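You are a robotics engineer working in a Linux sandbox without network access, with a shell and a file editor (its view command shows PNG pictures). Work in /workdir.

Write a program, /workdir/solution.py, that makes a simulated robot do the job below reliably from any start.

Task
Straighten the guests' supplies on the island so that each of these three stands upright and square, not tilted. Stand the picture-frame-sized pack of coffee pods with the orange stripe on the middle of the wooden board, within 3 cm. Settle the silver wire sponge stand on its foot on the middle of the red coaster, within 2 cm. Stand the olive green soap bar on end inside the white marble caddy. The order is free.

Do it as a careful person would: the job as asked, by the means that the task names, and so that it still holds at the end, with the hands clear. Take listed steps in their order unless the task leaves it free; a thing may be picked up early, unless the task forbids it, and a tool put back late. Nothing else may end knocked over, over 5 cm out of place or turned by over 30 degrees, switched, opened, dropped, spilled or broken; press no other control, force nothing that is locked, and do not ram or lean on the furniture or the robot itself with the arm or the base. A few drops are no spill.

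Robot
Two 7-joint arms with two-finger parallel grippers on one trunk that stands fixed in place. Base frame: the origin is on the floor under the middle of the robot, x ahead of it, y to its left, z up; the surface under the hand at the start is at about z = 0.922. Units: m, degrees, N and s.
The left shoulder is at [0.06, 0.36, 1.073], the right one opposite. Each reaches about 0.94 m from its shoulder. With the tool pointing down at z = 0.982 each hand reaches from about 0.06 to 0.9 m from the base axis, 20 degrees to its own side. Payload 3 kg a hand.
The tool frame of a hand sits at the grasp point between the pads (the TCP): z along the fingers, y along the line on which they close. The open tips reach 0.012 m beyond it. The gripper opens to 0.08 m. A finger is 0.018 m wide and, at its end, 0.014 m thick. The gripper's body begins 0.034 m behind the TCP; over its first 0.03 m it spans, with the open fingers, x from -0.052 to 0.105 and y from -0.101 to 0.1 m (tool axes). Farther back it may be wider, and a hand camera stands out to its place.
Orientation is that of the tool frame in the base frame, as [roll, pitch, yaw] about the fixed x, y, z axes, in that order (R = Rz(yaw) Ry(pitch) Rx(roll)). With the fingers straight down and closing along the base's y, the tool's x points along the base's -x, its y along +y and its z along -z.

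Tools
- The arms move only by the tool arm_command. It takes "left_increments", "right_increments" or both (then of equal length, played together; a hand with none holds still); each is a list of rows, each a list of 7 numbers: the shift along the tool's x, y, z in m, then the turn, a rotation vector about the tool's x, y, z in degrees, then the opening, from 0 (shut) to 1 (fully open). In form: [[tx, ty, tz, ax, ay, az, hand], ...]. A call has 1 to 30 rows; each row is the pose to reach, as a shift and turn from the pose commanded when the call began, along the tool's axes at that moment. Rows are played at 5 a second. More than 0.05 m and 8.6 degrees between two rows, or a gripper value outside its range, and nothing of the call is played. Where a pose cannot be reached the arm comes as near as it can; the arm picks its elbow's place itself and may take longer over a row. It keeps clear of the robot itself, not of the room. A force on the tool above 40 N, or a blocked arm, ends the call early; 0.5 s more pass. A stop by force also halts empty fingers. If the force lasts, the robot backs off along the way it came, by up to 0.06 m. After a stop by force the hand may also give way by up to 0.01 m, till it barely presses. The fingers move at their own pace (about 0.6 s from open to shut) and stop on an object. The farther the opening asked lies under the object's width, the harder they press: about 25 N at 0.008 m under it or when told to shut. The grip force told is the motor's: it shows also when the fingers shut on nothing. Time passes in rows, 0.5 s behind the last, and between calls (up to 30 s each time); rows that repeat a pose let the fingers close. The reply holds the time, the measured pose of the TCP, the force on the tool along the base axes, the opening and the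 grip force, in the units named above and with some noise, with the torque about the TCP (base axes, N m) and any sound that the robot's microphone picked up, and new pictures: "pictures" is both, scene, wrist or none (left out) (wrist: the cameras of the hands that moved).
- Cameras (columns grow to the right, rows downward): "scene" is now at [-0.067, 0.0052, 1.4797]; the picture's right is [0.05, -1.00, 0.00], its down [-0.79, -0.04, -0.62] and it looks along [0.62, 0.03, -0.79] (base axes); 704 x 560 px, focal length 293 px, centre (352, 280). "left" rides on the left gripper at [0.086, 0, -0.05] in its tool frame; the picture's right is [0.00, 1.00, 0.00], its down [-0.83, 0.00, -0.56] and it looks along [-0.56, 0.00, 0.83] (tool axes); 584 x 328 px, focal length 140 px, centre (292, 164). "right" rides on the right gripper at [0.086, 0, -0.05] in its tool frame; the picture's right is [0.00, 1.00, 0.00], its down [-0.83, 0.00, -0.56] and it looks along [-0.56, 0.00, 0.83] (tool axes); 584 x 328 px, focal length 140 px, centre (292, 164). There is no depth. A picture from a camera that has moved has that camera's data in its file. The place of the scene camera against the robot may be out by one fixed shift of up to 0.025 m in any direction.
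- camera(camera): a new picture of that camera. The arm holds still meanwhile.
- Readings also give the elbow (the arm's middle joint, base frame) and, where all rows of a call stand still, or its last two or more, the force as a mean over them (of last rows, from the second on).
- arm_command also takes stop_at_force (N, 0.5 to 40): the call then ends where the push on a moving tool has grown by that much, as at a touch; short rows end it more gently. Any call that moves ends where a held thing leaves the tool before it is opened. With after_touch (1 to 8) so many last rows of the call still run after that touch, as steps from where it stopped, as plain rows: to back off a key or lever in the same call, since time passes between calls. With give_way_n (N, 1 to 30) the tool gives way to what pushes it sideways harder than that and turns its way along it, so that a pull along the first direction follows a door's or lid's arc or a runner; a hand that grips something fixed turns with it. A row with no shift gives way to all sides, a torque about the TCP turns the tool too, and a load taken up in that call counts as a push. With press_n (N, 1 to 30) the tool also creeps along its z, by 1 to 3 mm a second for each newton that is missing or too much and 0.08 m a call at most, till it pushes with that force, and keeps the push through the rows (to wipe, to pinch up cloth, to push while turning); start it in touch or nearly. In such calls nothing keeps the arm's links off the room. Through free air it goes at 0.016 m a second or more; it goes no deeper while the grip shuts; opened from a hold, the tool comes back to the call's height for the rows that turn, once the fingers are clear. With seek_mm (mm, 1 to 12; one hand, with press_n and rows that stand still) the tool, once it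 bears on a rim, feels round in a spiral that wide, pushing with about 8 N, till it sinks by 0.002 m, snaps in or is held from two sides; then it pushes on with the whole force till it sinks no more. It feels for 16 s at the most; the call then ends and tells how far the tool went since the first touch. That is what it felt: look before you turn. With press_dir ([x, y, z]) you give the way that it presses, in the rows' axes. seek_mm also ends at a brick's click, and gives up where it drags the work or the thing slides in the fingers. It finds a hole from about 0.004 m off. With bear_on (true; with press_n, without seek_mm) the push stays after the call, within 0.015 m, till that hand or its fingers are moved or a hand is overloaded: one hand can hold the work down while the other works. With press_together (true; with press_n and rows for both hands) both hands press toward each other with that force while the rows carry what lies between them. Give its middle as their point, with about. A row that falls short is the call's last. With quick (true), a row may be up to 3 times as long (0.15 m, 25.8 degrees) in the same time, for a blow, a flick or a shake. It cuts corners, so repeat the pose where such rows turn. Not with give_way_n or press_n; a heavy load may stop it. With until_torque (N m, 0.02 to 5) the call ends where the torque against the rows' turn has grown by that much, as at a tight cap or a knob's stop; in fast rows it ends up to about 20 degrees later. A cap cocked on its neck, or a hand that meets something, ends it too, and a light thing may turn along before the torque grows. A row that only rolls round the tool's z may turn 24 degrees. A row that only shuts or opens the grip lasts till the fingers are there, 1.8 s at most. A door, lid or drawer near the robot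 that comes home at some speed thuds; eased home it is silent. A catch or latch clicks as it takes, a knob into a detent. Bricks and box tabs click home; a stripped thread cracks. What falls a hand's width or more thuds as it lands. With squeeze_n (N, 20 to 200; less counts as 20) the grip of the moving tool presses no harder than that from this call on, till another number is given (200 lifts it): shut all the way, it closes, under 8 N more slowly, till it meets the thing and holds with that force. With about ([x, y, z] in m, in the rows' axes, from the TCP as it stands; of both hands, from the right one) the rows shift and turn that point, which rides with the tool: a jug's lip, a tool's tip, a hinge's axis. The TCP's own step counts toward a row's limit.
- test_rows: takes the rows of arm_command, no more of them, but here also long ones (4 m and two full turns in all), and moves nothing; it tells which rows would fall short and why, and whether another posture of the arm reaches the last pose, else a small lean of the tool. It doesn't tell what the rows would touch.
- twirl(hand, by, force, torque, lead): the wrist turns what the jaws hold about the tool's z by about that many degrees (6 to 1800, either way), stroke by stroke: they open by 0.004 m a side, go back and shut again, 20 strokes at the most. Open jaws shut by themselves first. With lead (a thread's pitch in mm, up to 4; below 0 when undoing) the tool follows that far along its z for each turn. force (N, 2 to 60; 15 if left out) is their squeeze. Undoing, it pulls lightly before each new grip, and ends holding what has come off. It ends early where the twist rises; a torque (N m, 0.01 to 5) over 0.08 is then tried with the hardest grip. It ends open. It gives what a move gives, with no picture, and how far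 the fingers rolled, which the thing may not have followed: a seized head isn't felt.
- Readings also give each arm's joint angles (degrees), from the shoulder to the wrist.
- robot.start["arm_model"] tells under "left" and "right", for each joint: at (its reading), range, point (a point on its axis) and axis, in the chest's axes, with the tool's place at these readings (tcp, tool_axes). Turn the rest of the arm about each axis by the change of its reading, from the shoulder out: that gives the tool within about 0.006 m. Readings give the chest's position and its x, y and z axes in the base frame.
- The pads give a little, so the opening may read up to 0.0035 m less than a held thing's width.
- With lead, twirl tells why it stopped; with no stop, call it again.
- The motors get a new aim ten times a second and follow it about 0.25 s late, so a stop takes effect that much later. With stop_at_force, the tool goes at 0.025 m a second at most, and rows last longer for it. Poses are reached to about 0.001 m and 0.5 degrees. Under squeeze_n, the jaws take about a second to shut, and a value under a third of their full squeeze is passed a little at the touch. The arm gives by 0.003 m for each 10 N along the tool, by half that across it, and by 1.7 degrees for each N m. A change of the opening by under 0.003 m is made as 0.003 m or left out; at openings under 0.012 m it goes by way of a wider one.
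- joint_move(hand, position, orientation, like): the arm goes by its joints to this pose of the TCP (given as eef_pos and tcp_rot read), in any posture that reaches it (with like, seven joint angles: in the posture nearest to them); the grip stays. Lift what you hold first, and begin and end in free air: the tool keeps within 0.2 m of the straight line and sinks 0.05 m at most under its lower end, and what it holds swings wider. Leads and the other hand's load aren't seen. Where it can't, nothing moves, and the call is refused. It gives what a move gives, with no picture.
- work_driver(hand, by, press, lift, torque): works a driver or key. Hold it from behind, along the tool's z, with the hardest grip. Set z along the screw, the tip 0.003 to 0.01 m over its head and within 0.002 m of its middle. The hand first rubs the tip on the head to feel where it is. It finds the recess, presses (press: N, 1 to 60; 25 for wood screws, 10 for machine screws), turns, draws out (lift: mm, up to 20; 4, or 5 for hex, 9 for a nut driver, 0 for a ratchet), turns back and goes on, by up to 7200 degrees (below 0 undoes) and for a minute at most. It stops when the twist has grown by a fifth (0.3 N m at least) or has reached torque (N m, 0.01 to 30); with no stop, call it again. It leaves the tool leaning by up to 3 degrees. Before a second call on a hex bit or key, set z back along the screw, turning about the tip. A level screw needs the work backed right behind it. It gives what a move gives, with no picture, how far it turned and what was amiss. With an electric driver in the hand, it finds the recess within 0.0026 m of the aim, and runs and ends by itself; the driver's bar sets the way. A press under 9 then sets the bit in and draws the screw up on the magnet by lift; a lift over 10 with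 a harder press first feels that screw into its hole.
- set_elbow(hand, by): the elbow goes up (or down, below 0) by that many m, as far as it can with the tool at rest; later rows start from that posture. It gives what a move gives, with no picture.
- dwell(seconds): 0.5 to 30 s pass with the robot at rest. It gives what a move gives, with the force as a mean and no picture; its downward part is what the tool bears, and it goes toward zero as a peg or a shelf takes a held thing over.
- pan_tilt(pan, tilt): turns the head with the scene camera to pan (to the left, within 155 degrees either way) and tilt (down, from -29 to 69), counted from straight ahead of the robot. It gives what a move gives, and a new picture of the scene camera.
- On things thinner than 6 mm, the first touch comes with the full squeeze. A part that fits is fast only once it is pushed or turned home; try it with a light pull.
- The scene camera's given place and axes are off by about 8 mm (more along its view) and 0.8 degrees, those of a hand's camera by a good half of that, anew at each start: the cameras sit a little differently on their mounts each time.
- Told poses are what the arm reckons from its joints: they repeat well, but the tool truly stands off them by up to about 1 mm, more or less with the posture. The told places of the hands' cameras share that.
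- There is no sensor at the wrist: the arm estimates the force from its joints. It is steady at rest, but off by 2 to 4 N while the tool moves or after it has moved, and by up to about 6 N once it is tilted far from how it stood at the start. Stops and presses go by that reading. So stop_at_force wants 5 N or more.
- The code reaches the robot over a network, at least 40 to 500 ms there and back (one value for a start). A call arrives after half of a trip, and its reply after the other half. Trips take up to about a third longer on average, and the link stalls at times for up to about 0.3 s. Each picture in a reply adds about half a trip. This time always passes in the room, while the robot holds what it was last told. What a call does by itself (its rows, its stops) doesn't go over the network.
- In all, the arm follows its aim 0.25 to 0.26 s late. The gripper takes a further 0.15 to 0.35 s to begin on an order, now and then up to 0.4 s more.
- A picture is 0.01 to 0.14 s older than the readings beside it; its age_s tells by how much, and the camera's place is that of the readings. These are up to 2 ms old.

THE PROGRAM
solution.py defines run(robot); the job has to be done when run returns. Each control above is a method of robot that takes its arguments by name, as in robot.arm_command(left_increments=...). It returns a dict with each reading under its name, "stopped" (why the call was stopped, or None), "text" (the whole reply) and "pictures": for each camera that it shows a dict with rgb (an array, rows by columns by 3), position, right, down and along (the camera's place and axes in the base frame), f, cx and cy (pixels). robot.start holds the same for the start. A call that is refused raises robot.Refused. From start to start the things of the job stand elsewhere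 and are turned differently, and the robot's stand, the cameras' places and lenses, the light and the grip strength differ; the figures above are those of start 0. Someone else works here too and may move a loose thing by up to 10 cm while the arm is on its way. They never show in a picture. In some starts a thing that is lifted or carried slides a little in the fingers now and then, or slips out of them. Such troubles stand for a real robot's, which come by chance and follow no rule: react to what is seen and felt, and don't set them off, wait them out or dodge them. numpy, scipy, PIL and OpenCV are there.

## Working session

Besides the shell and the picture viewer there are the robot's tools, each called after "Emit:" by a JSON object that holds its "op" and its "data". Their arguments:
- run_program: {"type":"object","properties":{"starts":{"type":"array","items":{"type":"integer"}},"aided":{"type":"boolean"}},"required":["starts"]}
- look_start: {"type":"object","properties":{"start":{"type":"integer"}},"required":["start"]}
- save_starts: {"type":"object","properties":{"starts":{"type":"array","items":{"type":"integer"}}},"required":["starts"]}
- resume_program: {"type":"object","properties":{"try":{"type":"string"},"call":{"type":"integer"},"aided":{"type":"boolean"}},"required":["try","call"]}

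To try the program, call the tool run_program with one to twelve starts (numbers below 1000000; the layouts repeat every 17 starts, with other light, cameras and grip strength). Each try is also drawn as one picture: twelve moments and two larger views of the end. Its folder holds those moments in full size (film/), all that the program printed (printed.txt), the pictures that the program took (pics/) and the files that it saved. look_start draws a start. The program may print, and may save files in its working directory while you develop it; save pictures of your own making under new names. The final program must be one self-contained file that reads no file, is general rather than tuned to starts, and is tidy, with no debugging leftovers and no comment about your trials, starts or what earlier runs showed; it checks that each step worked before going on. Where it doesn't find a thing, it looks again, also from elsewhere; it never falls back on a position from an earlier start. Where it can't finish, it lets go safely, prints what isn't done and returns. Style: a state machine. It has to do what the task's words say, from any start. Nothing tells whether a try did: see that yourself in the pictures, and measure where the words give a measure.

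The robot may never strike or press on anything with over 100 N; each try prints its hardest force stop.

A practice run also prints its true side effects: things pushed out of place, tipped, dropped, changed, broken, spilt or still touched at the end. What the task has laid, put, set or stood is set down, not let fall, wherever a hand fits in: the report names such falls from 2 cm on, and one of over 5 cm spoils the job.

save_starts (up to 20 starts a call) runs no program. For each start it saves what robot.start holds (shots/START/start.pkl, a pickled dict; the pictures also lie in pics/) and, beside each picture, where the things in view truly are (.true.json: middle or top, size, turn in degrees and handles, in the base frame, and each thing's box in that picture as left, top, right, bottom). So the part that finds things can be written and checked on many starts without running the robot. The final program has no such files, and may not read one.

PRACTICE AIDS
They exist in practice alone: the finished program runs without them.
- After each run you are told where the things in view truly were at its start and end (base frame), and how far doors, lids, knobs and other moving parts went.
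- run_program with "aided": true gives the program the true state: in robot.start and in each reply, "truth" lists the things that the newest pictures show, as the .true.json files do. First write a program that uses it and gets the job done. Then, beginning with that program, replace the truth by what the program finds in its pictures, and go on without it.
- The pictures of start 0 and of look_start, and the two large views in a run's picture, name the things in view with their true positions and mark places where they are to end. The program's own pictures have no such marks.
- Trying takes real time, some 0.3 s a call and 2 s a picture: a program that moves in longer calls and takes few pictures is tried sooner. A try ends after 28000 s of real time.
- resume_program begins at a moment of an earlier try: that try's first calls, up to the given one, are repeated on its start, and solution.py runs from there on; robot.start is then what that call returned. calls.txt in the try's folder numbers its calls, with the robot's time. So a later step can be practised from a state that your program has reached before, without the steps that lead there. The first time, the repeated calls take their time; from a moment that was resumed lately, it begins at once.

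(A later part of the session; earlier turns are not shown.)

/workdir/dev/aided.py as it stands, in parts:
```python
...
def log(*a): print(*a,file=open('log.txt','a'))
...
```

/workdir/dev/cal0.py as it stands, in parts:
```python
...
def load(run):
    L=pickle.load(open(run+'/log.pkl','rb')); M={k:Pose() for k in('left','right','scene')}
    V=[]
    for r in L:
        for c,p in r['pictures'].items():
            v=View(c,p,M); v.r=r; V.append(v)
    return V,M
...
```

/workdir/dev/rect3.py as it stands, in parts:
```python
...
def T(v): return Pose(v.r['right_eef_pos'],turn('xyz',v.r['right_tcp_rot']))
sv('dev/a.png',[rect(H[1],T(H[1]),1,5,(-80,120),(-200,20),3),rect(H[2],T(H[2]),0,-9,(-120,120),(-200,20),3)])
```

```bash
cd /workdir && ls -R src dev | head -50 && cat src/a_head.py src/b_things.py
```

```text
dev:
a.png
aided.py
b.png
base.py
c1.png
c2.png
c3.png
cal0.py
cal1.py
crop.py
ls.py
m0.png
m002.pkl
m1.png
m2.png
mont.py
rect.py
rect2.py
rect3.py
t1.py

src:
a_head.py
b_things.py
e_rig.py
f_plan.py
"""Stand the pod pack on the board, the sponge stand on the coaster and the soap in the caddy.

Things are found by fitting outline models of them to the pictures of all three cameras.
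A state machine (class Job) moves one thing at a time, looks again before each grip and each
set-down, and stands up whatever has fallen over.  Lengths are in metres and angles in degrees;
the shapes of the things and of the gripper are written in millimetres.
"""

import itertools
from dataclasses import dataclass, field, replace
from functools import cached_property

import cv2
import numpy as np
from scipy import ndimage, optimize
from scipy.spatial.transform import Rotation

MM = 0.001
TABLE_Z = 0.922
TRAVEL_Z = TABLE_Z + 0.27        # an empty hand passes over everything at this height
FULL_GAP = 0.08
HANDS = ("left", "right")
CAMERAS = (*HANDS, "scene")
X, Y, UP = np.eye(3)
FINGERS_DOWN = np.diag([-1.0, 1.0, -1.0])


# ------------------------------------------------------------------------------ geometry

def turn(axes, degrees):
    return Rotation.from_euler(axes, degrees, degrees=True).as_matrix()


def from_rotvec(radians):
    return Rotation.from_rotvec(radians).as_matrix()


def wrap(degrees, period=360.0):
    return (degrees + period / 2) % period - period / 2


def norm(vectors):
    return np.linalg.norm(vectors, axis=-1)


def unit(vectors):
    return vectors / (norm(vectors)[..., None] + 1e-12)


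def ramp(values, zero, one):
    return np.clip((values - zero) / (one - zero), 0, 1)


def grid(*axes):
    """All combinations of the given values, one to a row."""
    return np.stack(np.meshgrid(*axes, indexing="ij"), -1).reshape(-1, len(axes))


class Pose:
    """A rigid frame with origin p and axes R (as columns), or an array of such frames."""

    def __init__(self, p=(0, 0, 0), R=np.eye(3)):
        p, R = np.asarray(p, float), np.asarray(R, float)
        shape = np.broadcast_shapes(p.shape[:-1], R.shape[:-2])
        self.p = np.broadcast_to(p, (*shape, 3)).copy()
        self.R = np.broadcast_to(R, (*shape, 3, 3)).copy()

    @staticmethod
    def join(poses):
        poses = list(poses)
        return Pose(np.concatenate([pose.p.reshape(-1, 3) for pose in poses]),
                    np.concatenate([pose.R.reshape(-1, 3, 3) for pose in poses]))

    def __len__(self):
        return len(self.p)

    def __getitem__(self, index):
        return Pose(self.p[index], self.R[index])

    def __matmul__(self, other):
        return Pose(self.p + (self.R @ other.p[..., None])[..., 0], self.R @ other.R)

    def __call__(self, points):
        """Points given in this frame (or in each of these frames), in the parent frame."""
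        points = np.asarray(points)
        origin = self.p if points.ndim == 1 else self.p[..., None, :]
        return points @ self.R.swapaxes(-1, -2) + origin

    def inverse(self):
        return Pose(R=self.R.swapaxes(-1, -2)) @ Pose(-self.p)

    def raised(self, by):
        return Pose(self.p + np.multiply.outer(by, UP), self.R)

    def at_least(self, z):
        return self.raised(np.maximum(z - self.p[..., 2], 0))

    def angle_to(self, other):
        return np.degrees(np.arccos(np.clip(((self.R * other.R).sum((-1, -2)) - 1) / 2, -1, 1)))

    @property
    def yaw(self):
        R = self.R
        return np.degrees(np.arctan2(R[..., 1, 0] - R[..., 0, 1], R[..., 0, 0] + R[..., 1, 1]))

    @property
    def tilt(self):
        return np.degrees(np.arccos(np.clip(self.R[..., 2, 2], -1, 1)))


def tool_pose(x, y, z, heading, pitch=0.0):
    """Fingers down, with the hand camera looking toward the heading."""
    return Pose([x, y, z], turn("z", heading) @ turn("y", pitch) @ FINGERS_DOWN)


def box_distance(points, boxes):
    """Signed distance from each point to the nearest of some boxes (low corner, high corner)."""
    nearest = np.inf
    for low, high in boxes:
        beyond = np.maximum(low - points, points - high)
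        nearest = np.minimum(nearest, norm(np.maximum(beyond, 0)) + np.minimum(beyond.max(-1), 0))
    return nearest


# ------------------------------------------------------------------------------ the things
#
# Each thing's frame lies under its middle when it stands upright.  Its outline is a table of
# short pieces of rounded edge: point, direction, outward normal, radius, the range of
# (normal . direction to the eye) in which the piece shows, and the colour on its inner side.

COLOURS = ("any", "grey", "dark", "red", "orange", "olive", "wood")
ALWAYS, CREASE, SILHOUETTE, PRINTED = (-2, 2), (-0.72, 2), (-0.72, 0.72), (0.2, 2)


def edge(path, normal=(0, 0, 0), radius=0.0, shows=ALWAYS, step=12.0):
    path = np.array(path, float)
    along = np.r_[0, np.cumsum(norm(np.diff(path, axis=0)))]
    cuts = np.linspace(0, along[-1], max(round(along[-1] / step), 1) + 1)
    ends = np.column_stack([np.interp(cuts, along, column) for column in path.T])
    return [[*(a + b) / 2 * MM, *unit(b - a), *unit(np.array(normal, float)), radius * MM, *shows]
            for a, b in zip(ends, ends[1:])]


def boxes_mm(*spans):
    """Boxes from (x0, x1, y0, y1, z0, z1) in millimetres."""
    return np.array(spans, float).reshape(-1, 3, 2).swapaxes(1, 2) * MM


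@dataclass(eq=False)
class Thing:
    name: str
    boxes: np.ndarray
    holds: tuple = ()
    base: tuple = (0, 0, 0)

    @cached_property
    def corners(self):
        return np.concatenate([grid(*box.T) for box in self.boxes])

    @cached_property
    def skin(self):
        """Points all over the thing, for collision checks."""
        return np.concatenate([grid(*[np.linspace(a, b, int((b - a) / 0.035) + 2) for a, b in box.T])
                               for box in self.boxes])


PACK = Thing("pack of pods", boxes_mm((-69, 69, 23.5, 26, 0, 164), (-66, 66, -26, 24, 0, 119)),
             holds=(((0, 24.8, 143), 0, 2.5),))
STAND = Thing("sponge stand", boxes_mm((-39.5, 35.5, 6.5, 38.5, 49, 185), (-6, 32, -31, 7, 0, 62), (-13, 39, -38, 14, 0, 5)),
              holds=(((0, 22.5, 161), 0, 32),), base=(0.009, -0.008, 0))
SOAP = Thing("soap bar", boxes_mm((-31, 31, -14, 14, 0, 92)), holds=(((0, 0, 82), 0, 28),))
BOARD = Thing("wooden board", boxes_mm((-170, 170, -110, 110, 0, 22)))
COASTER = Thing("coaster", boxes_mm((-34, 34, -34, 34, 0, 5)))
CADDY = Thing("caddy", boxes_mm((-80, 80, -48, -42, 0, 66), (-80, -50, -48, -42, 0, 80), (50, 80, -48, -42, 0, 80), (-80, 80, 42, 48, 0, 125),
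    (-80, -74, -48, -15, 0, 90), (-80, -74, -15, 12, 0, 99), (-80, -74, 12, 48, 0, 111),
    (74, 80, -48, -15, 0, 90), (74, 80, -15, 12, 0, 99), (74, 80, 12, 48, 0, 111),
    (-36, -6, -32, -2, 0, 60), (-30, -12, -26, -8, 0, 99), (-62, -42, 4, 24, 0, 115)))
THINGS = (COASTER, SOAP, PACK, CADDY, BOARD, STAND)
TASKS = {PACK: (BOARD, (0, 0, 0.022)), SOAP: (CADDY, (0.028, 0, 0.007)), STAND: (COASTER, (0, 0, 0.005))}
```

```bash
cd /workdir && cat src/e_rig.py src/f_plan.py
```

```text
# ------------------------------------------------------------------------------ the robot

def gripper_balls(gap):
    """The gripper and wrist as balls (x, y, z, radius) in the tool frame."""
    half = gap / MM / 2
    finger = [(x, half + 7, z, 6.5) for x in (-4, 4) for z in (6, -3)]
    finger += [(0, half + 13, -14, 9), (0, half + 17, -28, 11), (0, 90, -48, 12)]
    balls = [(x, side * y, z, radius) for x, y, z, radius in finger for side in (-1, 1)]
    balls += [(0, y, z, 21) for y in range(-80, 81, 20) for z in (-57, -88)]
    balls += [(-37, 0, -64, 19), (90, 0, -64, 20), (65, 0, -78, 10), (45, 0, -86, 10),
              (0, -60, -132, 30), (0, 0, -140, 47), (0, 0, -180, 47)]
    return np.array(balls) * MM


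class Arm:
    """Kinematics of one arm, for arrays of postures or poses."""

    LINK_RADIUS = 0.062

    def __init__(self, model, chest):
        self.at = np.array(model["at"])
        self.limits = np.array(model["range"])
        self.points = chest(model["point"])
        self.axes = unit(np.array(model["axis"]) @ chest.R.T)
        self.tool = chest @ Pose(model["tcp"], np.array(model["tool_axes"]).T)
        self.sense = np.sign(self.axes[0, 2])

    def forward(self, angles):
        """Tool poses, and the points and axes of the joints."""
        link, points, axes = Pose(), [], []
        for point, axis, change in zip(self.points, self.axes, np.radians(angles - self.at).T):
            R = from_rotvec(np.multiply.outer(change, axis))
            link = link @ Pose(point - R @ point, R)
            points.append(link(point))
            axes.append(link.R @ axis)
        return link @ self.tool, np.stack(points, -2), np.stack(axes, -2)

    def bearing(self, poses):
        reach = poses(-0.2 * UP) - self.points[0]
        return np.degrees(np.arctan2(reach[..., 1], reach[..., 0]))

    def solve(self, poses):
        """Elbow-up joint angles for the poses, and how many degrees each stays off the limits."""
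        angles = np.tile([0.0, -10, 0, 115, 0, 80, 0], (len(poses), 1))
        bearing, middle = self.bearing(poses), self.limits[6].mean()
        angles[:, 0] = self.sense * bearing
        angles[:, 6] = self.sense * (bearing - (poses @ Pose(R=FINGERS_DOWN)).yaw)
        ease = np.array([1, 1, 0.15, 1, 1, 1, 1])
        for _ in range(16):
            tool, points, axes = self.forward(angles)
            twist = Rotation.from_matrix(poses.R @ tool.R.swapaxes(1, 2)).as_rotvec()
            error = np.hstack([poses.p - tool.p, 0.3 * twist])
            J = np.dstack([np.cross(axes, tool.p[:, None] - points), 0.3 * axes]) * ease[:, None]
            step = J @ np.linalg.solve(J.swapaxes(1, 2) @ J + 4e-4 * np.eye(6), error[..., None])
            angles += np.clip(np.degrees(step[..., 0]) * ease, -20, 20)
            angles[:, 3] = np.maximum(angles[:, 3], 30)
        angles[:, 6] = middle + wrap(angles[:, 6] - middle)
        room = np.minimum(angles - self.limits[:, 0], self.limits[:, 1] - angles)
        room[:, 3] = np.minimum(2 * room[:, 3], angles[:, 3] - 42)   # a stretched elbow hangs low
        room[:, 6] -= 5
        return angles, np.where(norm(error) < 0.002, room.min(1), -90.0)

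    def links(self, angles):
        """Middles of balls that cover the arm from the shoulder to the wrist."""
        points = self.forward(angles)[1]
        stations = ([(0, 2, part) for part in (0.25, 0.5, 0.75, 1)] + [(5, 6, 0.5), (5, 6, 1)]
                    + [(3, 5, part) for part in np.linspace(0, 1, 7)])
        points[..., 6, :] = self.forward(angles)[0](-0.21 * UP)
        return np.stack([(1 - part) * points[..., a, :] + part * points[..., b, :]
                         for a, b, part in stations], -2)

    def headings(self, poses):
        """The poses' headings, counted on through the range of the last joint."""
        rough = self.bearing(poses) - self.sense * self.solve(poses)[0][:, 6]
        return rough + wrap((poses @ Pose(R=FINGERS_DOWN)).yaw - rough)

    def sweep(self, start, end, parts):
        """Tool axes on the way between two poses, going the way round that the wrist allows."""
        first, last = self.headings(Pose.join([start, end]))
        if start.angle_to(end) < 30:
            last = first + wrap(last - first)
        leans = [Rotation.from_matrix(turn("z", -heading) @ pose.R @ FINGERS_DOWN).as_rotvec()
                 @ turn("z", heading).T for heading, pose in ((first, start), (last, end))]
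        lean = from_rotvec(leans[0] + np.multiply.outer(parts, leans[1] - leans[0]))
        return lean @ turn("z", (first + parts * (last - first))[:, None]) @ FINGERS_DOWN


def paced(path, step, degrees=7.0):
    """Rows along a path of close poses, easing in and out, none longer than the given steps."""
    spans = np.maximum(norm(np.diff(path.p, axis=0)) / step, path[:-1].angle_to(path[1:]) / degrees)
    along = np.r_[0, np.cumsum(spans + 1e-6)]
    count = int(np.ceil(along[-1])) + (2 if along[-1] > 0.4 else 0)
    speed = np.minimum(np.minimum(np.arange(count), np.arange(count)[::-1]) + 1, 3)
    index = np.interp(np.cumsum(speed) / speed.sum() * along[-1], along, np.arange(len(path)))
    low = np.minimum(index.astype(int), len(path) - 2)
    change, part = path[low].inverse() @ path[low + 1], (index - low)[:, None]
    return path[low] @ Pose(change.p * part,
                            from_rotvec(Rotation.from_matrix(change.R).as_rotvec() * part))


class Rig:
    """The robot's controls, in terms of poses in the base frame."""

    def __init__(self, robot):
        self.robot, self.reading = robot, robot.start
        chest = Pose(robot.start["chest position"], np.array(robot.start["chest axes"]).T)
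        self.arms = {hand: Arm(robot.start["arm_model"][hand], chest) for hand in HANDS}
        self.asked_gap = {hand: self.gap(hand) for hand in HANDS}
        self.mounts = {camera: Pose() for camera in CAMERAS}

    def pose(self, hand):
        return Pose(self.reading[f"{hand}_eef_pos"], turn("xyz", self.reading[f"{hand}_tcp_rot"]))

    def gap(self, hand):
        return self.reading[f"{hand}_opening"]

    def rows(self, hand, poses):
        steps = self.pose(hand).inverse() @ poses
        turns = Rotation.from_matrix(steps.R).as_rotvec(degrees=True)
        opening = np.full(len(poses), np.clip(self.asked_gap[hand] / FULL_GAP, 0, 1))
        return {f"{hand}_increments": np.column_stack([steps.p, turns, opening]).tolist()}

    def play(self, paths, **options):
        """Play rows of poses for one hand or both; True if the hands arrived."""
        count = max(len(path) for path in paths.values())
        for chunk in np.array_split(np.arange(count + 1), count // 25 + 1):
            rows = {}
            for hand, path in paths.items():
                rows |= self.rows(hand, path[np.minimum(chunk, len(path) - 1)])
            self.reading = self.robot.arm_command(**rows, **options)
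            if self.reading["stopped"]:
                return False
        return all(norm(self.pose(hand).p - path.p[-1]) < 0.006
                   and self.pose(hand).angle_to(path[-1]) < 3 for hand, path in paths.items())

    def line(self, hand, *targets):
        """Close poses on straight lines from where the hand is through the targets."""
        stops, parts = [self.pose(hand), *targets], np.linspace(0, 1, 13)
        return Pose.join(Pose(a.p + np.outer(parts, b.p - a.p), self.arms[hand].sweep(a, b, parts))
                         for a, b in zip(stops, stops[1:]))

    def move(self, hand, *targets, step=0.04, **options):
        return self.play({hand: paced(self.line(hand, *targets), step)}, **options)

    def travel(self, targets):
        """Take empty hands over the top of everything to their targets."""
        return self.play({hand: paced(self.line(hand, self.pose(hand).at_least(TRAVEL_Z),
                                                target.at_least(TRAVEL_Z), target), 0.04)
                          for hand, target in targets.items()})

    def set_gap(self, hand, gap, **options):
        self.asked_gap[hand] = gap
        return self.play({hand: Pose.join([self.pose(hand)] * 2)}, **options)

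    def body(self, camera):
        """Balls that cover what this camera may see of the robot, its own gripper apart."""
        balls = []
        for hand, arm in self.arms.items():
            links = arm.links(np.array(self.reading[f"{hand}_joint angles"]))
            balls += [(*middle, arm.LINK_RADIUS) for middle in links]
            if hand != camera:
                balls += [(*self.pose(hand)(ball[:3]), ball[3] + 0.004)
                          for ball in gripper_balls(self.gap(hand))]
        return np.array(balls)

    def look(self, cameras=CAMERAS):
        return [View(camera, self.robot.camera(camera=camera)["pictures"][camera], self)
                for camera in cameras]


# ------------------------------------------------------------------------------ planning

CARRY_HEIGHT = 0.03              # of a carried thing over the bare top
CARRY_MARGIN = 0.02              # between it, or the gripper, and any other thing


@dataclass
class Plan:
    thing: Thing
    hand: str
    grasp: Pose                  # the tool in the thing's frame
    width: float                 # of the thing between the pads
    goal: Pose                   # of the thing
    final: bool                  # False for a stop on the bare top, to take a new grip
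    cost: float


def open_gap(width):
    return min(width + 0.034, FULL_GAP)


def release_gap(width):
    return min(width + 0.009, FULL_GAP)


def clearance(points, radii, places):
    """Least distance from each set of balls to the things at their places."""
    least = np.full(points.shape[:-2], 1.0)
    for thing, place in places.items():
        distance = box_distance((points - place.p) @ place.R, thing.boxes) - radii
        least = np.minimum(least, distance.min(-1))
    return least


def posture_cost(arm, tools, gap, others):
    """How awkward each tool pose is; infinite if it is out of reach or hits something."""
    cost = np.full(len(tools), np.inf)
    balls = gripper_balls(gap)
    index = np.flatnonzero(tools.tilt > 114)
    middles = tools[index](balls[:, :3])
    free = np.min([clearance(middles + rise * UP, balls[:, 3], others) for rise in (0, 0.03, 0.06)], 0)
    keep = (free > 0.001) & ((middles[..., 2] - balls[:, 3]).min(-1) > TABLE_Z + 0.001)
    index, free = index[keep], free[keep]
    if len(index):
        angles, room = arm.solve(tools[index])
        room = np.minimum(room, arm.solve(tools[index].raised(0.05).at_least(TRAVEL_Z - 0.03))[1] + 5)
        arm_free = clearance(arm.links(angles), arm.LINK_RADIUS, others)
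        cost[index] = np.where((room > 4) & (arm_free > 0.01),
                               6 * ramp(free, 0.025, 0) ** 2 + 3 * ramp(room, 35, 0) ** 2
                               + 3 * ramp(arm_free, 0.06, 0) + (180 - tools[index].tilt) / 40, np.inf)
    return cost


def grasps(thing):
    """For each hold of the thing: its width, and the tool poses that leave the thing untouched."""
    for point, heading, width in thing.holds:
        angles = grid([heading, heading + 180], [0, -10, 10, -20, 20, -30, 30, -45, 45, -60, 60])
        poses = Pose(np.array(point) * MM, turn("ZY", angles) @ FINGERS_DOWN)
        balls = gripper_balls(open_gap(width * MM))
        free = clearance(poses(balls[:, :3]), balls[:, 3], {thing: Pose()})
        yield width * MM, poses[free > 0.002]


def final_goals(thing, places):
    """The poses in which the thing stands square at its spot."""
    support, spot = TASKS[thing]
    quarters = np.arange(0, 360, 90)[:, None]
    goals = places[support] @ Pose(spot, turn("z", quarters)) @ Pose(-np.array(thing.base))
    if thing is SOAP:
        return goals[1::2]
    if thing is PACK:
        return goals[goals.R[:, 0, 1] > 0.3]          # its front stays toward the robot
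    return goals


def best_plan(rig, thing, places, goals, final, held=None):
    """The least awkward way to take the thing to one of the goals, or None."""
    others = {other: place for other, place in places.items() if other is not thing}
    beside = {other: place for other, place in others.items() if other is not TASKS[thing][0]}
    goal_free = clearance(goals(thing.skin), 0, beside)
    goal_cost = (np.where(goal_free > 0.004, 4 * ramp(goal_free, 0.04, 0) ** 2, np.inf)
                 + goals.angle_to(places[thing]) / 200 + 4 * norm(goals.p - places[thing].p) * (not final))
    if held:
        choices = [(held.hand, (held.width, Pose.join([held.grasp])))]
    else:
        choices = itertools.product(HANDS, grasps(thing))
    plans = []
    for hand, (width, poses) in choices:
        arm = rig.arms[hand]
        pick = np.zeros(1) if held else posture_cost(arm, places[thing] @ poses, open_gap(width), others)
        pairs = grid(np.flatnonzero(np.isfinite(pick)), np.flatnonzero(np.isfinite(goal_cost)))
        if len(pairs):
            a, b = pairs.T
            cost = pick[a] + goal_cost[b] + posture_cost(arm, goals[b] @ poses[a], release_gap(width), others)
            k = cost.argmin()
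            plans.append(Plan(thing, hand, poses[a[k]], width, goals[b[k]], final, cost[k]))
    return min((plan for plan in plans if np.isfinite(plan.cost)), key=lambda plan: plan.cost, default=None)


def carry_path(rig, plan, places):
    """Tool poses that take the held thing over its goal, round tall things rather than over them."""
    arm, tool = rig.arms[plan.hand], rig.pose(plan.hand)
    start = tool @ plan.grasp.inverse()
    others = {other: place for other, place in places.items() if other is not plan.thing}
    balls = gripper_balls(plan.width)
    points = np.concatenate([plan.thing.skin, plan.grasp(balls[:, :3])])
    radii = np.r_[np.zeros(len(plan.thing.skin)), balls[:, 3]]
    parts = np.linspace(0, 1, 33)
    way = plan.goal.p - start.p
    aside = unit(np.cross(UP, way))
    sweeps = [arm.sweep(tool, plan.goal @ plan.grasp, ramp(parts, *span)) @ plan.grasp.R.T
              for span in ((0, 1), (0.3, 0.7))]
    routes = []
    for (early, late), axes in itertools.product(grid(*[[0, -0.15, 0.15, -0.3, 0.3]] * 2), sweeps):
        bow = 3 * parts * (1 - parts) * (early * (1 - parts) + late * parts)
        route = Pose(start.p + np.outer(parts, way) + np.outer(bow, aside), axes)
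        middles = route(points)
        floor = TABLE_Z - route(plan.thing.corners)[..., 2].min(-1)
        height, blocked = np.full(len(parts), CARRY_HEIGHT), np.arange(len(parts))
        while len(blocked):
            raised = middles[blocked] + (floor + height)[blocked, None, None] * UP
            lack = CARRY_MARGIN - clearance(raised, radii, others)
            blocked = blocked[lack > 0]
            height[blocked] += lack[lack > 0] + 0.004
        steps = norm(np.diff(route.p[:, :2], axis=0)) + route[:-1].angle_to(route[1:]) / 1000
        along = np.r_[0, np.cumsum(steps)]
        height = (height - 1.5 * np.maximum(abs(along[:, None] - along) - 0.015, 0)).max(1)
        cost = steps @ (1 + 20 * height[1:]) + 10 * height.max()
        routes.append((cost, route.raised(floor + height) @ plan.grasp))
    for _, path in sorted(routes, key=lambda route: route[0]):
        angles, room = arm.solve(path)
        if room.min() > 0 and clearance(arm.links(angles), arm.LINK_RADIUS, others).min() > 0.005:
            return Pose.join([tool, path])
    return None
```

```bash
cd /workdir && cat dev/aided.py; cat dev/cal0.py; cat dev/mont.py; ls runs
```

```text
import pickle
LOG=[]; TAG=['']
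NAMES={'pack of refillable pods':PACK,'wire sponge stand':STAND,'olive soap bar':SOAP,'wooden board':BOARD,'silicone coaster':COASTER,'marble caddy':CADDY}
TRUTH={}
def look(self,cameras=CAMERAS,tag=''):
    for c in cameras:
        r=self.robot.camera(camera=c)
        for t in r.get('truth',[]):
            if t['name'] in NAMES: TRUTH[NAMES[t['name']].name]=t
        LOG.append(dict(camera=c,pic=r['pictures'][c],reading={k:v for k,v in self.reading.items() if k not in('pictures','truth')},tag=tag))
    for l in LOG[-len(cameras):]: l['truth']=dict(TRUTH); l['group']=len(LOG)
Rig.look=look
def places():
    return {t:Pose([*TRUTH[t.name]['centre'][:2],TRUTH[t.name]['foot_top_z'][0]],turn('z',TRUTH[t.name]['yaw'])) for t in THINGS}
def log(*a): print(*a,file=open('log.txt','a'))
TOUR=[((.30,.27,1.20,-10,15),(.30,-.15,1.24,10,15)),((.56,.26,1.26,-150,0),(.56,-.16,1.21,150,0)),((.42,.40,1.27,-80,10),(.42,-.32,1.27,80,10))]
def run(robot):
    rig=Rig(robot)
    try: go(rig,robot)
    finally: pickle.dump(dict(start={k:v for k,v in robot.start.items() if k!='pictures'},log=LOG),open('log.pkl','wb'))
def go(rig,robot):
    rig.reading=robot.pan_tilt(pan=4,tilt=48)
    rig.look(tag='survey')
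    for l,r in TOUR:
        log(rig.travel({'left':tool_pose(*l),'right':tool_pose(*r)})); rig.look(HANDS if l!=TOUR[-1][0] else CAMERAS,tag='survey')
    todo=[PACK,SOAP,STAND]
    for it in range(7):
        P=places(); plans=[best_plan(rig,t,P,final_goals(t,P),True) for t in todo if TRUTH[t.name]['tilt']<5]
        log([(p.thing.name,p.hand,round(p.cost,2),round(180-p.grasp.tilt)) if p else None for p in plans])
        plans=[p for p in plans if p]
        if not plans: break
        p=min(plans,key=lambda p:p.cost+{PACK:-2,SOAP:-4,STAND:0}[p.thing]); h=p.hand; t=p.thing
        rig.asked_gap[h]=open_gap(p.width)
        tool=P[t]@p.grasp
        log('travel',rig.travel({h:tool.raised(.06)})); rig.look(tag='hover '+t.name)
        Q=places(); moved=[(k.name,(Q[k].p-P[k].p).round(3)) for k in P if norm(Q[k].p-P[k].p)>.003]
        if moved: log('MOVED',moved); continue
        log('down',rig.move(h,tool,step=.015)); rig.look(tag='at '+t.name)
        Q=places(); moved=[(k.name,(Q[k].p-P[k].p).round(3)) for k in P if norm(Q[k].p-P[k].p)>.003]
        if moved: log('MOVED late',moved); continue
        log('ik',rig.arms[h].solve(Pose.join([tool]))[0].round(),rig.reading[h+'_joint angles'])
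        path=carry_path(rig,p,P)
        if path is None: log('NO PATH'); todo.remove(t); continue
        rig.set_gap(h,0,squeeze_n=20 if t is PACK else 40); log('gap',rig.gap(h),rig.reading[h+'_grip_force'],(path.p[::4]-[0,0,tool.p[2]]).round(2).tolist())
        ok=rig.play({h:paced(path,.025,6)}); log('carry',ok,rig.reading['stopped'],rig.gap(h),rig.pose(h).p-tool.p); rig.look(tag='over '+t.name); log(TRUTH[t.name])
        Q=places(); moved=[(k.name,(Q[k].p-P[k].p).round(3)) for k in P if k is not t and norm(Q[k].p-P[k].p)>.003]
        if moved: log('MOVED in carry',moved)
        if ok:
            log('in hand',((rig.pose(h)@p.grasp.inverse()).p-Q[t].p).round(4))
            g=p.goal@p.grasp
            log('lower',rig.move(h,g.raised(.008),step=.005,stop_at_force=7) and rig.move(h,g.raised(-.008),step=.001,stop_at_force=5),rig.reading['stopped'],(rig.pose(h).p-g.p).round(4))
            rig.set_gap(h,release_gap(p.width)); todo.remove(t)
        rig.move(h,rig.pose(h).raised(.06),step=.015); rig.look(tag='left '+t.name)
        rig.asked_gap[h]=FULL_GAP
        rig.travel({k:tool_pose(*TOUR[-1][i]) for i,k in enumerate(HANDS)}); rig.look(tag='review'); log('after',TRUTH[t.name],p.goal.p.round(3))
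        if TRUTH[t.name]['tilt']>5:
            for l,r in TOUR:
                rig.travel({'left':tool_pose(*l),'right':tool_pose(*r)}); rig.look(HANDS if l!=TOUR[-1][0] else CAMERAS,tag='fallen')
exec(open('/workdir/src/a_head.py').read())
import pickle
class View:
    def __init__(s,name,pic,mounts):
        s.name=name; s.rgb=np.ascontiguousarray(pic['rgb']); s.f=pic['f']; s.c=np.array([pic['cx'],pic['cy']])-0.5
        u,_,vt=np.linalg.svd(np.column_stack([pic['right'],pic['down'],pic['along']]))
        s.told=Pose(pic['position'],u@vt); s.mounts=mounts
    @property
    def pose(s): return s.told@s.mounts[s.name]
    def project(s,P):
        q=s.pose.inverse()(P); return q[...,:2]/np.maximum(q[...,2:],1e-3)*s.f+s.c
    def ground(s,px,z=TABLE_Z):
        T=s.pose; d=np.concatenate([(px-s.c)/s.f,np.ones(px.shape[:-1]+(1,))],-1)@T.R.T
        return T.p+d*((z-T.p[2])/d[...,2:])
def load(run):
    L=pickle.load(open(run+'/log.pkl','rb')); M={k:Pose() for k in('left','right','scene')}
    V=[]
    for r in L:
        for c,p in r['pictures'].items():
            v=View(c,p,M); v.r=r; V.append(v)
    return V,M
CELL=0.002
G=np.stack([*np.meshgrid(np.arange(0.1,0.95,CELL),np.arange(-.45,.65,CELL),indexing='ij')],-1); G=np.concatenate([G,np.full(G.shape[:2]+(1,),TABLE_Z)],-1)
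def ortho(v):
    px=v.project(G).astype(np.float32); im=cv2.remap(v.rgb,px[...,0],px[...,1],cv2.INTER_CUBIC)
    h,w=v.rgb.shape[:2]
    ok=(px[...,0]>2)&(px[...,0]<w-3)&(px[...,1]>2)&(px[...,1]<(h-3 if v.name=='scene' else 205))
    hsv=cv2.cvtColor(cv2.GaussianBlur(im,(0,0),1),cv2.COLOR_RGB2HSV)
    wood=(hsv[...,0]>7)&(hsv[...,0]<26)&(hsv[...,1]>80)&ok
    g=np.log(im.astype(np.float32).mean(-1)+10); g=cv2.GaussianBlur(g,(0,0),1.2)-cv2.GaussianBlur(g,(0,0),4)
    return im,g,cv2.erode(wood.astype(np.uint8),np.ones((7,7),np.uint8))
def matches(V,S,H=14):
    O=[ortho(v) for v in V]; out=[]
    for i,j in itertools.combinations(range(len(V)),2):
        if np.linalg.norm(V[i].pose.p-V[j].pose.p)<0.02: continue
        both=cv2.erode(O[i][2]&O[j][2],np.ones((2*H+1,2*H+1),np.uint8)); a=[];b=[];W=[]
        for r in range(H+S,G.shape[0]-H-S,H):
            for c in range(H+S,G.shape[1]-H-S,H):
                if not both[r,c]: continue
                m=cv2.matchTemplate(O[j][1][r-H-S:r+H+S+1,c-H-S:c+H+S+1],O[i][1][r-H:r+H+1,c-H:c+H+1],cv2.TM_CCOEFF_NORMED)
                y,x=np.unravel_index(m.argmax(),m.shape)
                if m[y,x]<0.6 or not(0<y<2*S and 0<x<2*S): continue
                n=m[y-1:y+2,x-1:x+2].astype(float); g=np.array([n[2,1]-n[0,1],n[1,2]-n[1,0]])/2; xy=(n[2,2]+n[0,0]-n[0,2]-n[2,0])/4
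                Hs=-np.array([[n[2,1]+n[0,1]-2*n[1,1],xy],[xy,n[1,2]+n[1,0]-2*n[1,1]]])
                if np.linalg.eigvalsh(Hs)[0]<1e-3: continue
                d=np.clip(np.linalg.solve(Hs,g),-1,1)+[y-S,x-S]
                a.append(G[r,c]);b.append(G[r,c]+[*(d*CELL),0]);W.append(np.linalg.cholesky(Hs/(1.05-m[y,x])).T)
        if a: out.append((V[i],V[j],V[i].project(np.array(a)),V[j].project(np.array(b)),np.array(W)))
    return out
def calibrate(V,M):
    x=np.zeros(18); sig=np.r_[[.004]*3,[.008]*3,[.004]*3,[.008]*3,[.015]*3,[.014]*3]
    for S in (22,6,4):
        ms=matches(V,S)
        def res(x):
            for k,n in enumerate(('left','right','scene')): M[n]=small_pose(x[6*k:6*k+6])
            return np.concatenate([np.einsum('nij,nj->ni',W,(u.ground(a)-v.ground(b))[:,:2]).ravel()/CELL for u,v,a,b,W in ms]+[0.5*x/sig])
        for fs in (S/4,0.5):
            r=optimize.least_squares(res,x,loss='cauchy',f_scale=fs,x_scale=sig); x=r.x
        res(x); print(len(r.fun)//2,np.median(abs(r.fun)).round(3),(x.reshape(3,6)*[1e3,1e3,1e3,57.3,57.3,57.3]).round(2).tolist())
if __name__=='__main__':
    import time
    V,M=load('runs/002_start0'); t=time.time(); calibrate(V,M); print(time.time()-t)
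    pickle.dump({k:(m.p,m.R) for k,m in M.items()},open('dev/m002.pkl','wb'))
    for sub in (V[::2],[V[0]]+V[1::2]):
        for k in M: M[k]=Pose()
        calibrate(sub,M)
import sys,glob
from PIL import Image, ImageDraw
out=sys.argv[1]; cols=int(sys.argv[2]); sc=float(sys.argv[3]); fs=sys.argv[4:]
ims=[Image.open(f).convert('RGB') for f in fs]
ims=[i.resize((int(i.width*sc),int(i.height*sc)),Image.LANCZOS) for i in ims]
w=max(i.width for i in ims);h=max(i.height for i in ims)
M=Image.new('RGB',(w*cols,h*((len(ims)+cols-1)//cols)))
for k,i in enumerate(ims):
    ImageDraw.Draw(i).text((3,3),fs[k][-40:],fill=(255,255,0)); M.paste(i,((k%cols)*w,(k//cols)*h))
M.save(out)
002_start0
003_start0
004_start13
004_start5
004_start6
004_start8
005_start17
005_start18
005_start19
005_start20
005_start21
005_start24
005_start26
005_start27
005_start28
005_start29
005_start31
005_start33
```

```bash
cd /workdir && cat > dev/show.py <<'E'
import sys,pickle,numpy as np,cv2
run=sys.argv[1]; idx=[int(i) for i in sys.argv[2].split(',')] if len(sys.argv)>2 else None
L=pickle.load(open(f'runs/{run}/log.pkl','rb'))['log']
if idx is None:
    print([(i,l['camera'][0],l['tag']) for i,l in enumerate(L)]); sys.exit()
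sc=float(sys.argv[3]) if len(sys.argv)>3 else 1; cols=int(sys.argv[4]) if len(sys.argv)>4 else 3
ims=[]
for i in idx:
    im=np.ascontiguousarray(L[i]['pic']['rgb']); im=cv2.resize(im,None,fx=sc,fy=sc,interpolation=cv2.INTER_CUBIC)
    cv2.putText(im,f"{i} {L[i]['camera']} {L[i]['tag']}",(3,14),0,.5,(255,255,0),1); ims.append(im)
rows=[ims[i:i+cols] for i in range(0,len(ims),cols)]
W=max(sum(i.shape[1] for i in r) for r in rows); H=sum(max(i.shape[0] for i in r) for r in rows)
M=np.zeros((H,W,3),np.uint8); y=0
for r in rows:
    x=0
    for i in r: M[y:y+i.shape[0],x:x+i.shape[1]]=i; x+=i.shape[1]
    y+=max(i.shape[0] for i in r)
cv2.imwrite('dev/a.png',M[...,::-1])
E
python dev/show.py 005_start20; python dev/show.py 005_start20 0,1,3,4,5,6,7,8,10,2,9 1 3
```

```text
[(0, 'l', 'survey'), (1, 'r', 'survey'), (2, 's', 'survey'), (3, 'l', 'survey'), (4, 'r', 'survey'), (5, 'l', 'survey'), (6, 'r', 'survey'), (7, 'l', 'survey'), (8, 'r', 'survey'), (9, 's', 'survey'), (10, 'l', 'hover pack of pods'), (11, 'r', 'hover pack of pods'), (12, 's', 'hover pack of pods'), (13, 'l', 'at pack of pods'), (14, 'r', 'at pack of pods'), (15, 's', 'at pack of pods'), (16, 'l', 'over pack of pods'), (17, 'r', 'over pack of pods'), (18, 's', 'over pack of pods'), (19, 'l', 'left pack of pods'), (20, 'r', 'left pack of pods'), (21, 's', 'left pack of pods'), (22, 'l', 'review'), (23, 'r', 'review'), (24, 's', 'review'), (25, 'l', 'hover sponge stand'), (26, 'r', 'hover sponge stand'), (27, 's', 'hover sponge stand'), (28, 'l', 'at sponge stand'), (29, 'r', 'at sponge stand'), (30, 's', 'at sponge stand'), (31, 'l', 'over sponge stand'), (32, 'r', 'over sponge stand'), (33, 's', 'over sponge stand'), (34, 'l', 'left sponge stand'), (35, 'r', 'left sponge stand'), (36, 's', 'left sponge stand'),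 (37, 'l', 'review'), (38, 'r', 'review'), (39, 's', 'review'), (40, 'l', 'hover soap bar'), (41, 'r', 'hover soap bar'), (42, 's', 'hover soap bar'), (43, 'l', 'at soap bar'), (44, 'r', 'at soap bar'), (45, 's', 'at soap bar'), (46, 'l', 'over soap bar'), (47, 'r', 'over soap bar'), (48, 's', 'over soap bar'), (49, 'l', 'left soap bar'), (50, 'r', 'left soap bar'), (51, 's', 'left soap bar'), (52, 'l', 'review'), (53, 'r', 'review'), (54, 's', 'review')]
```

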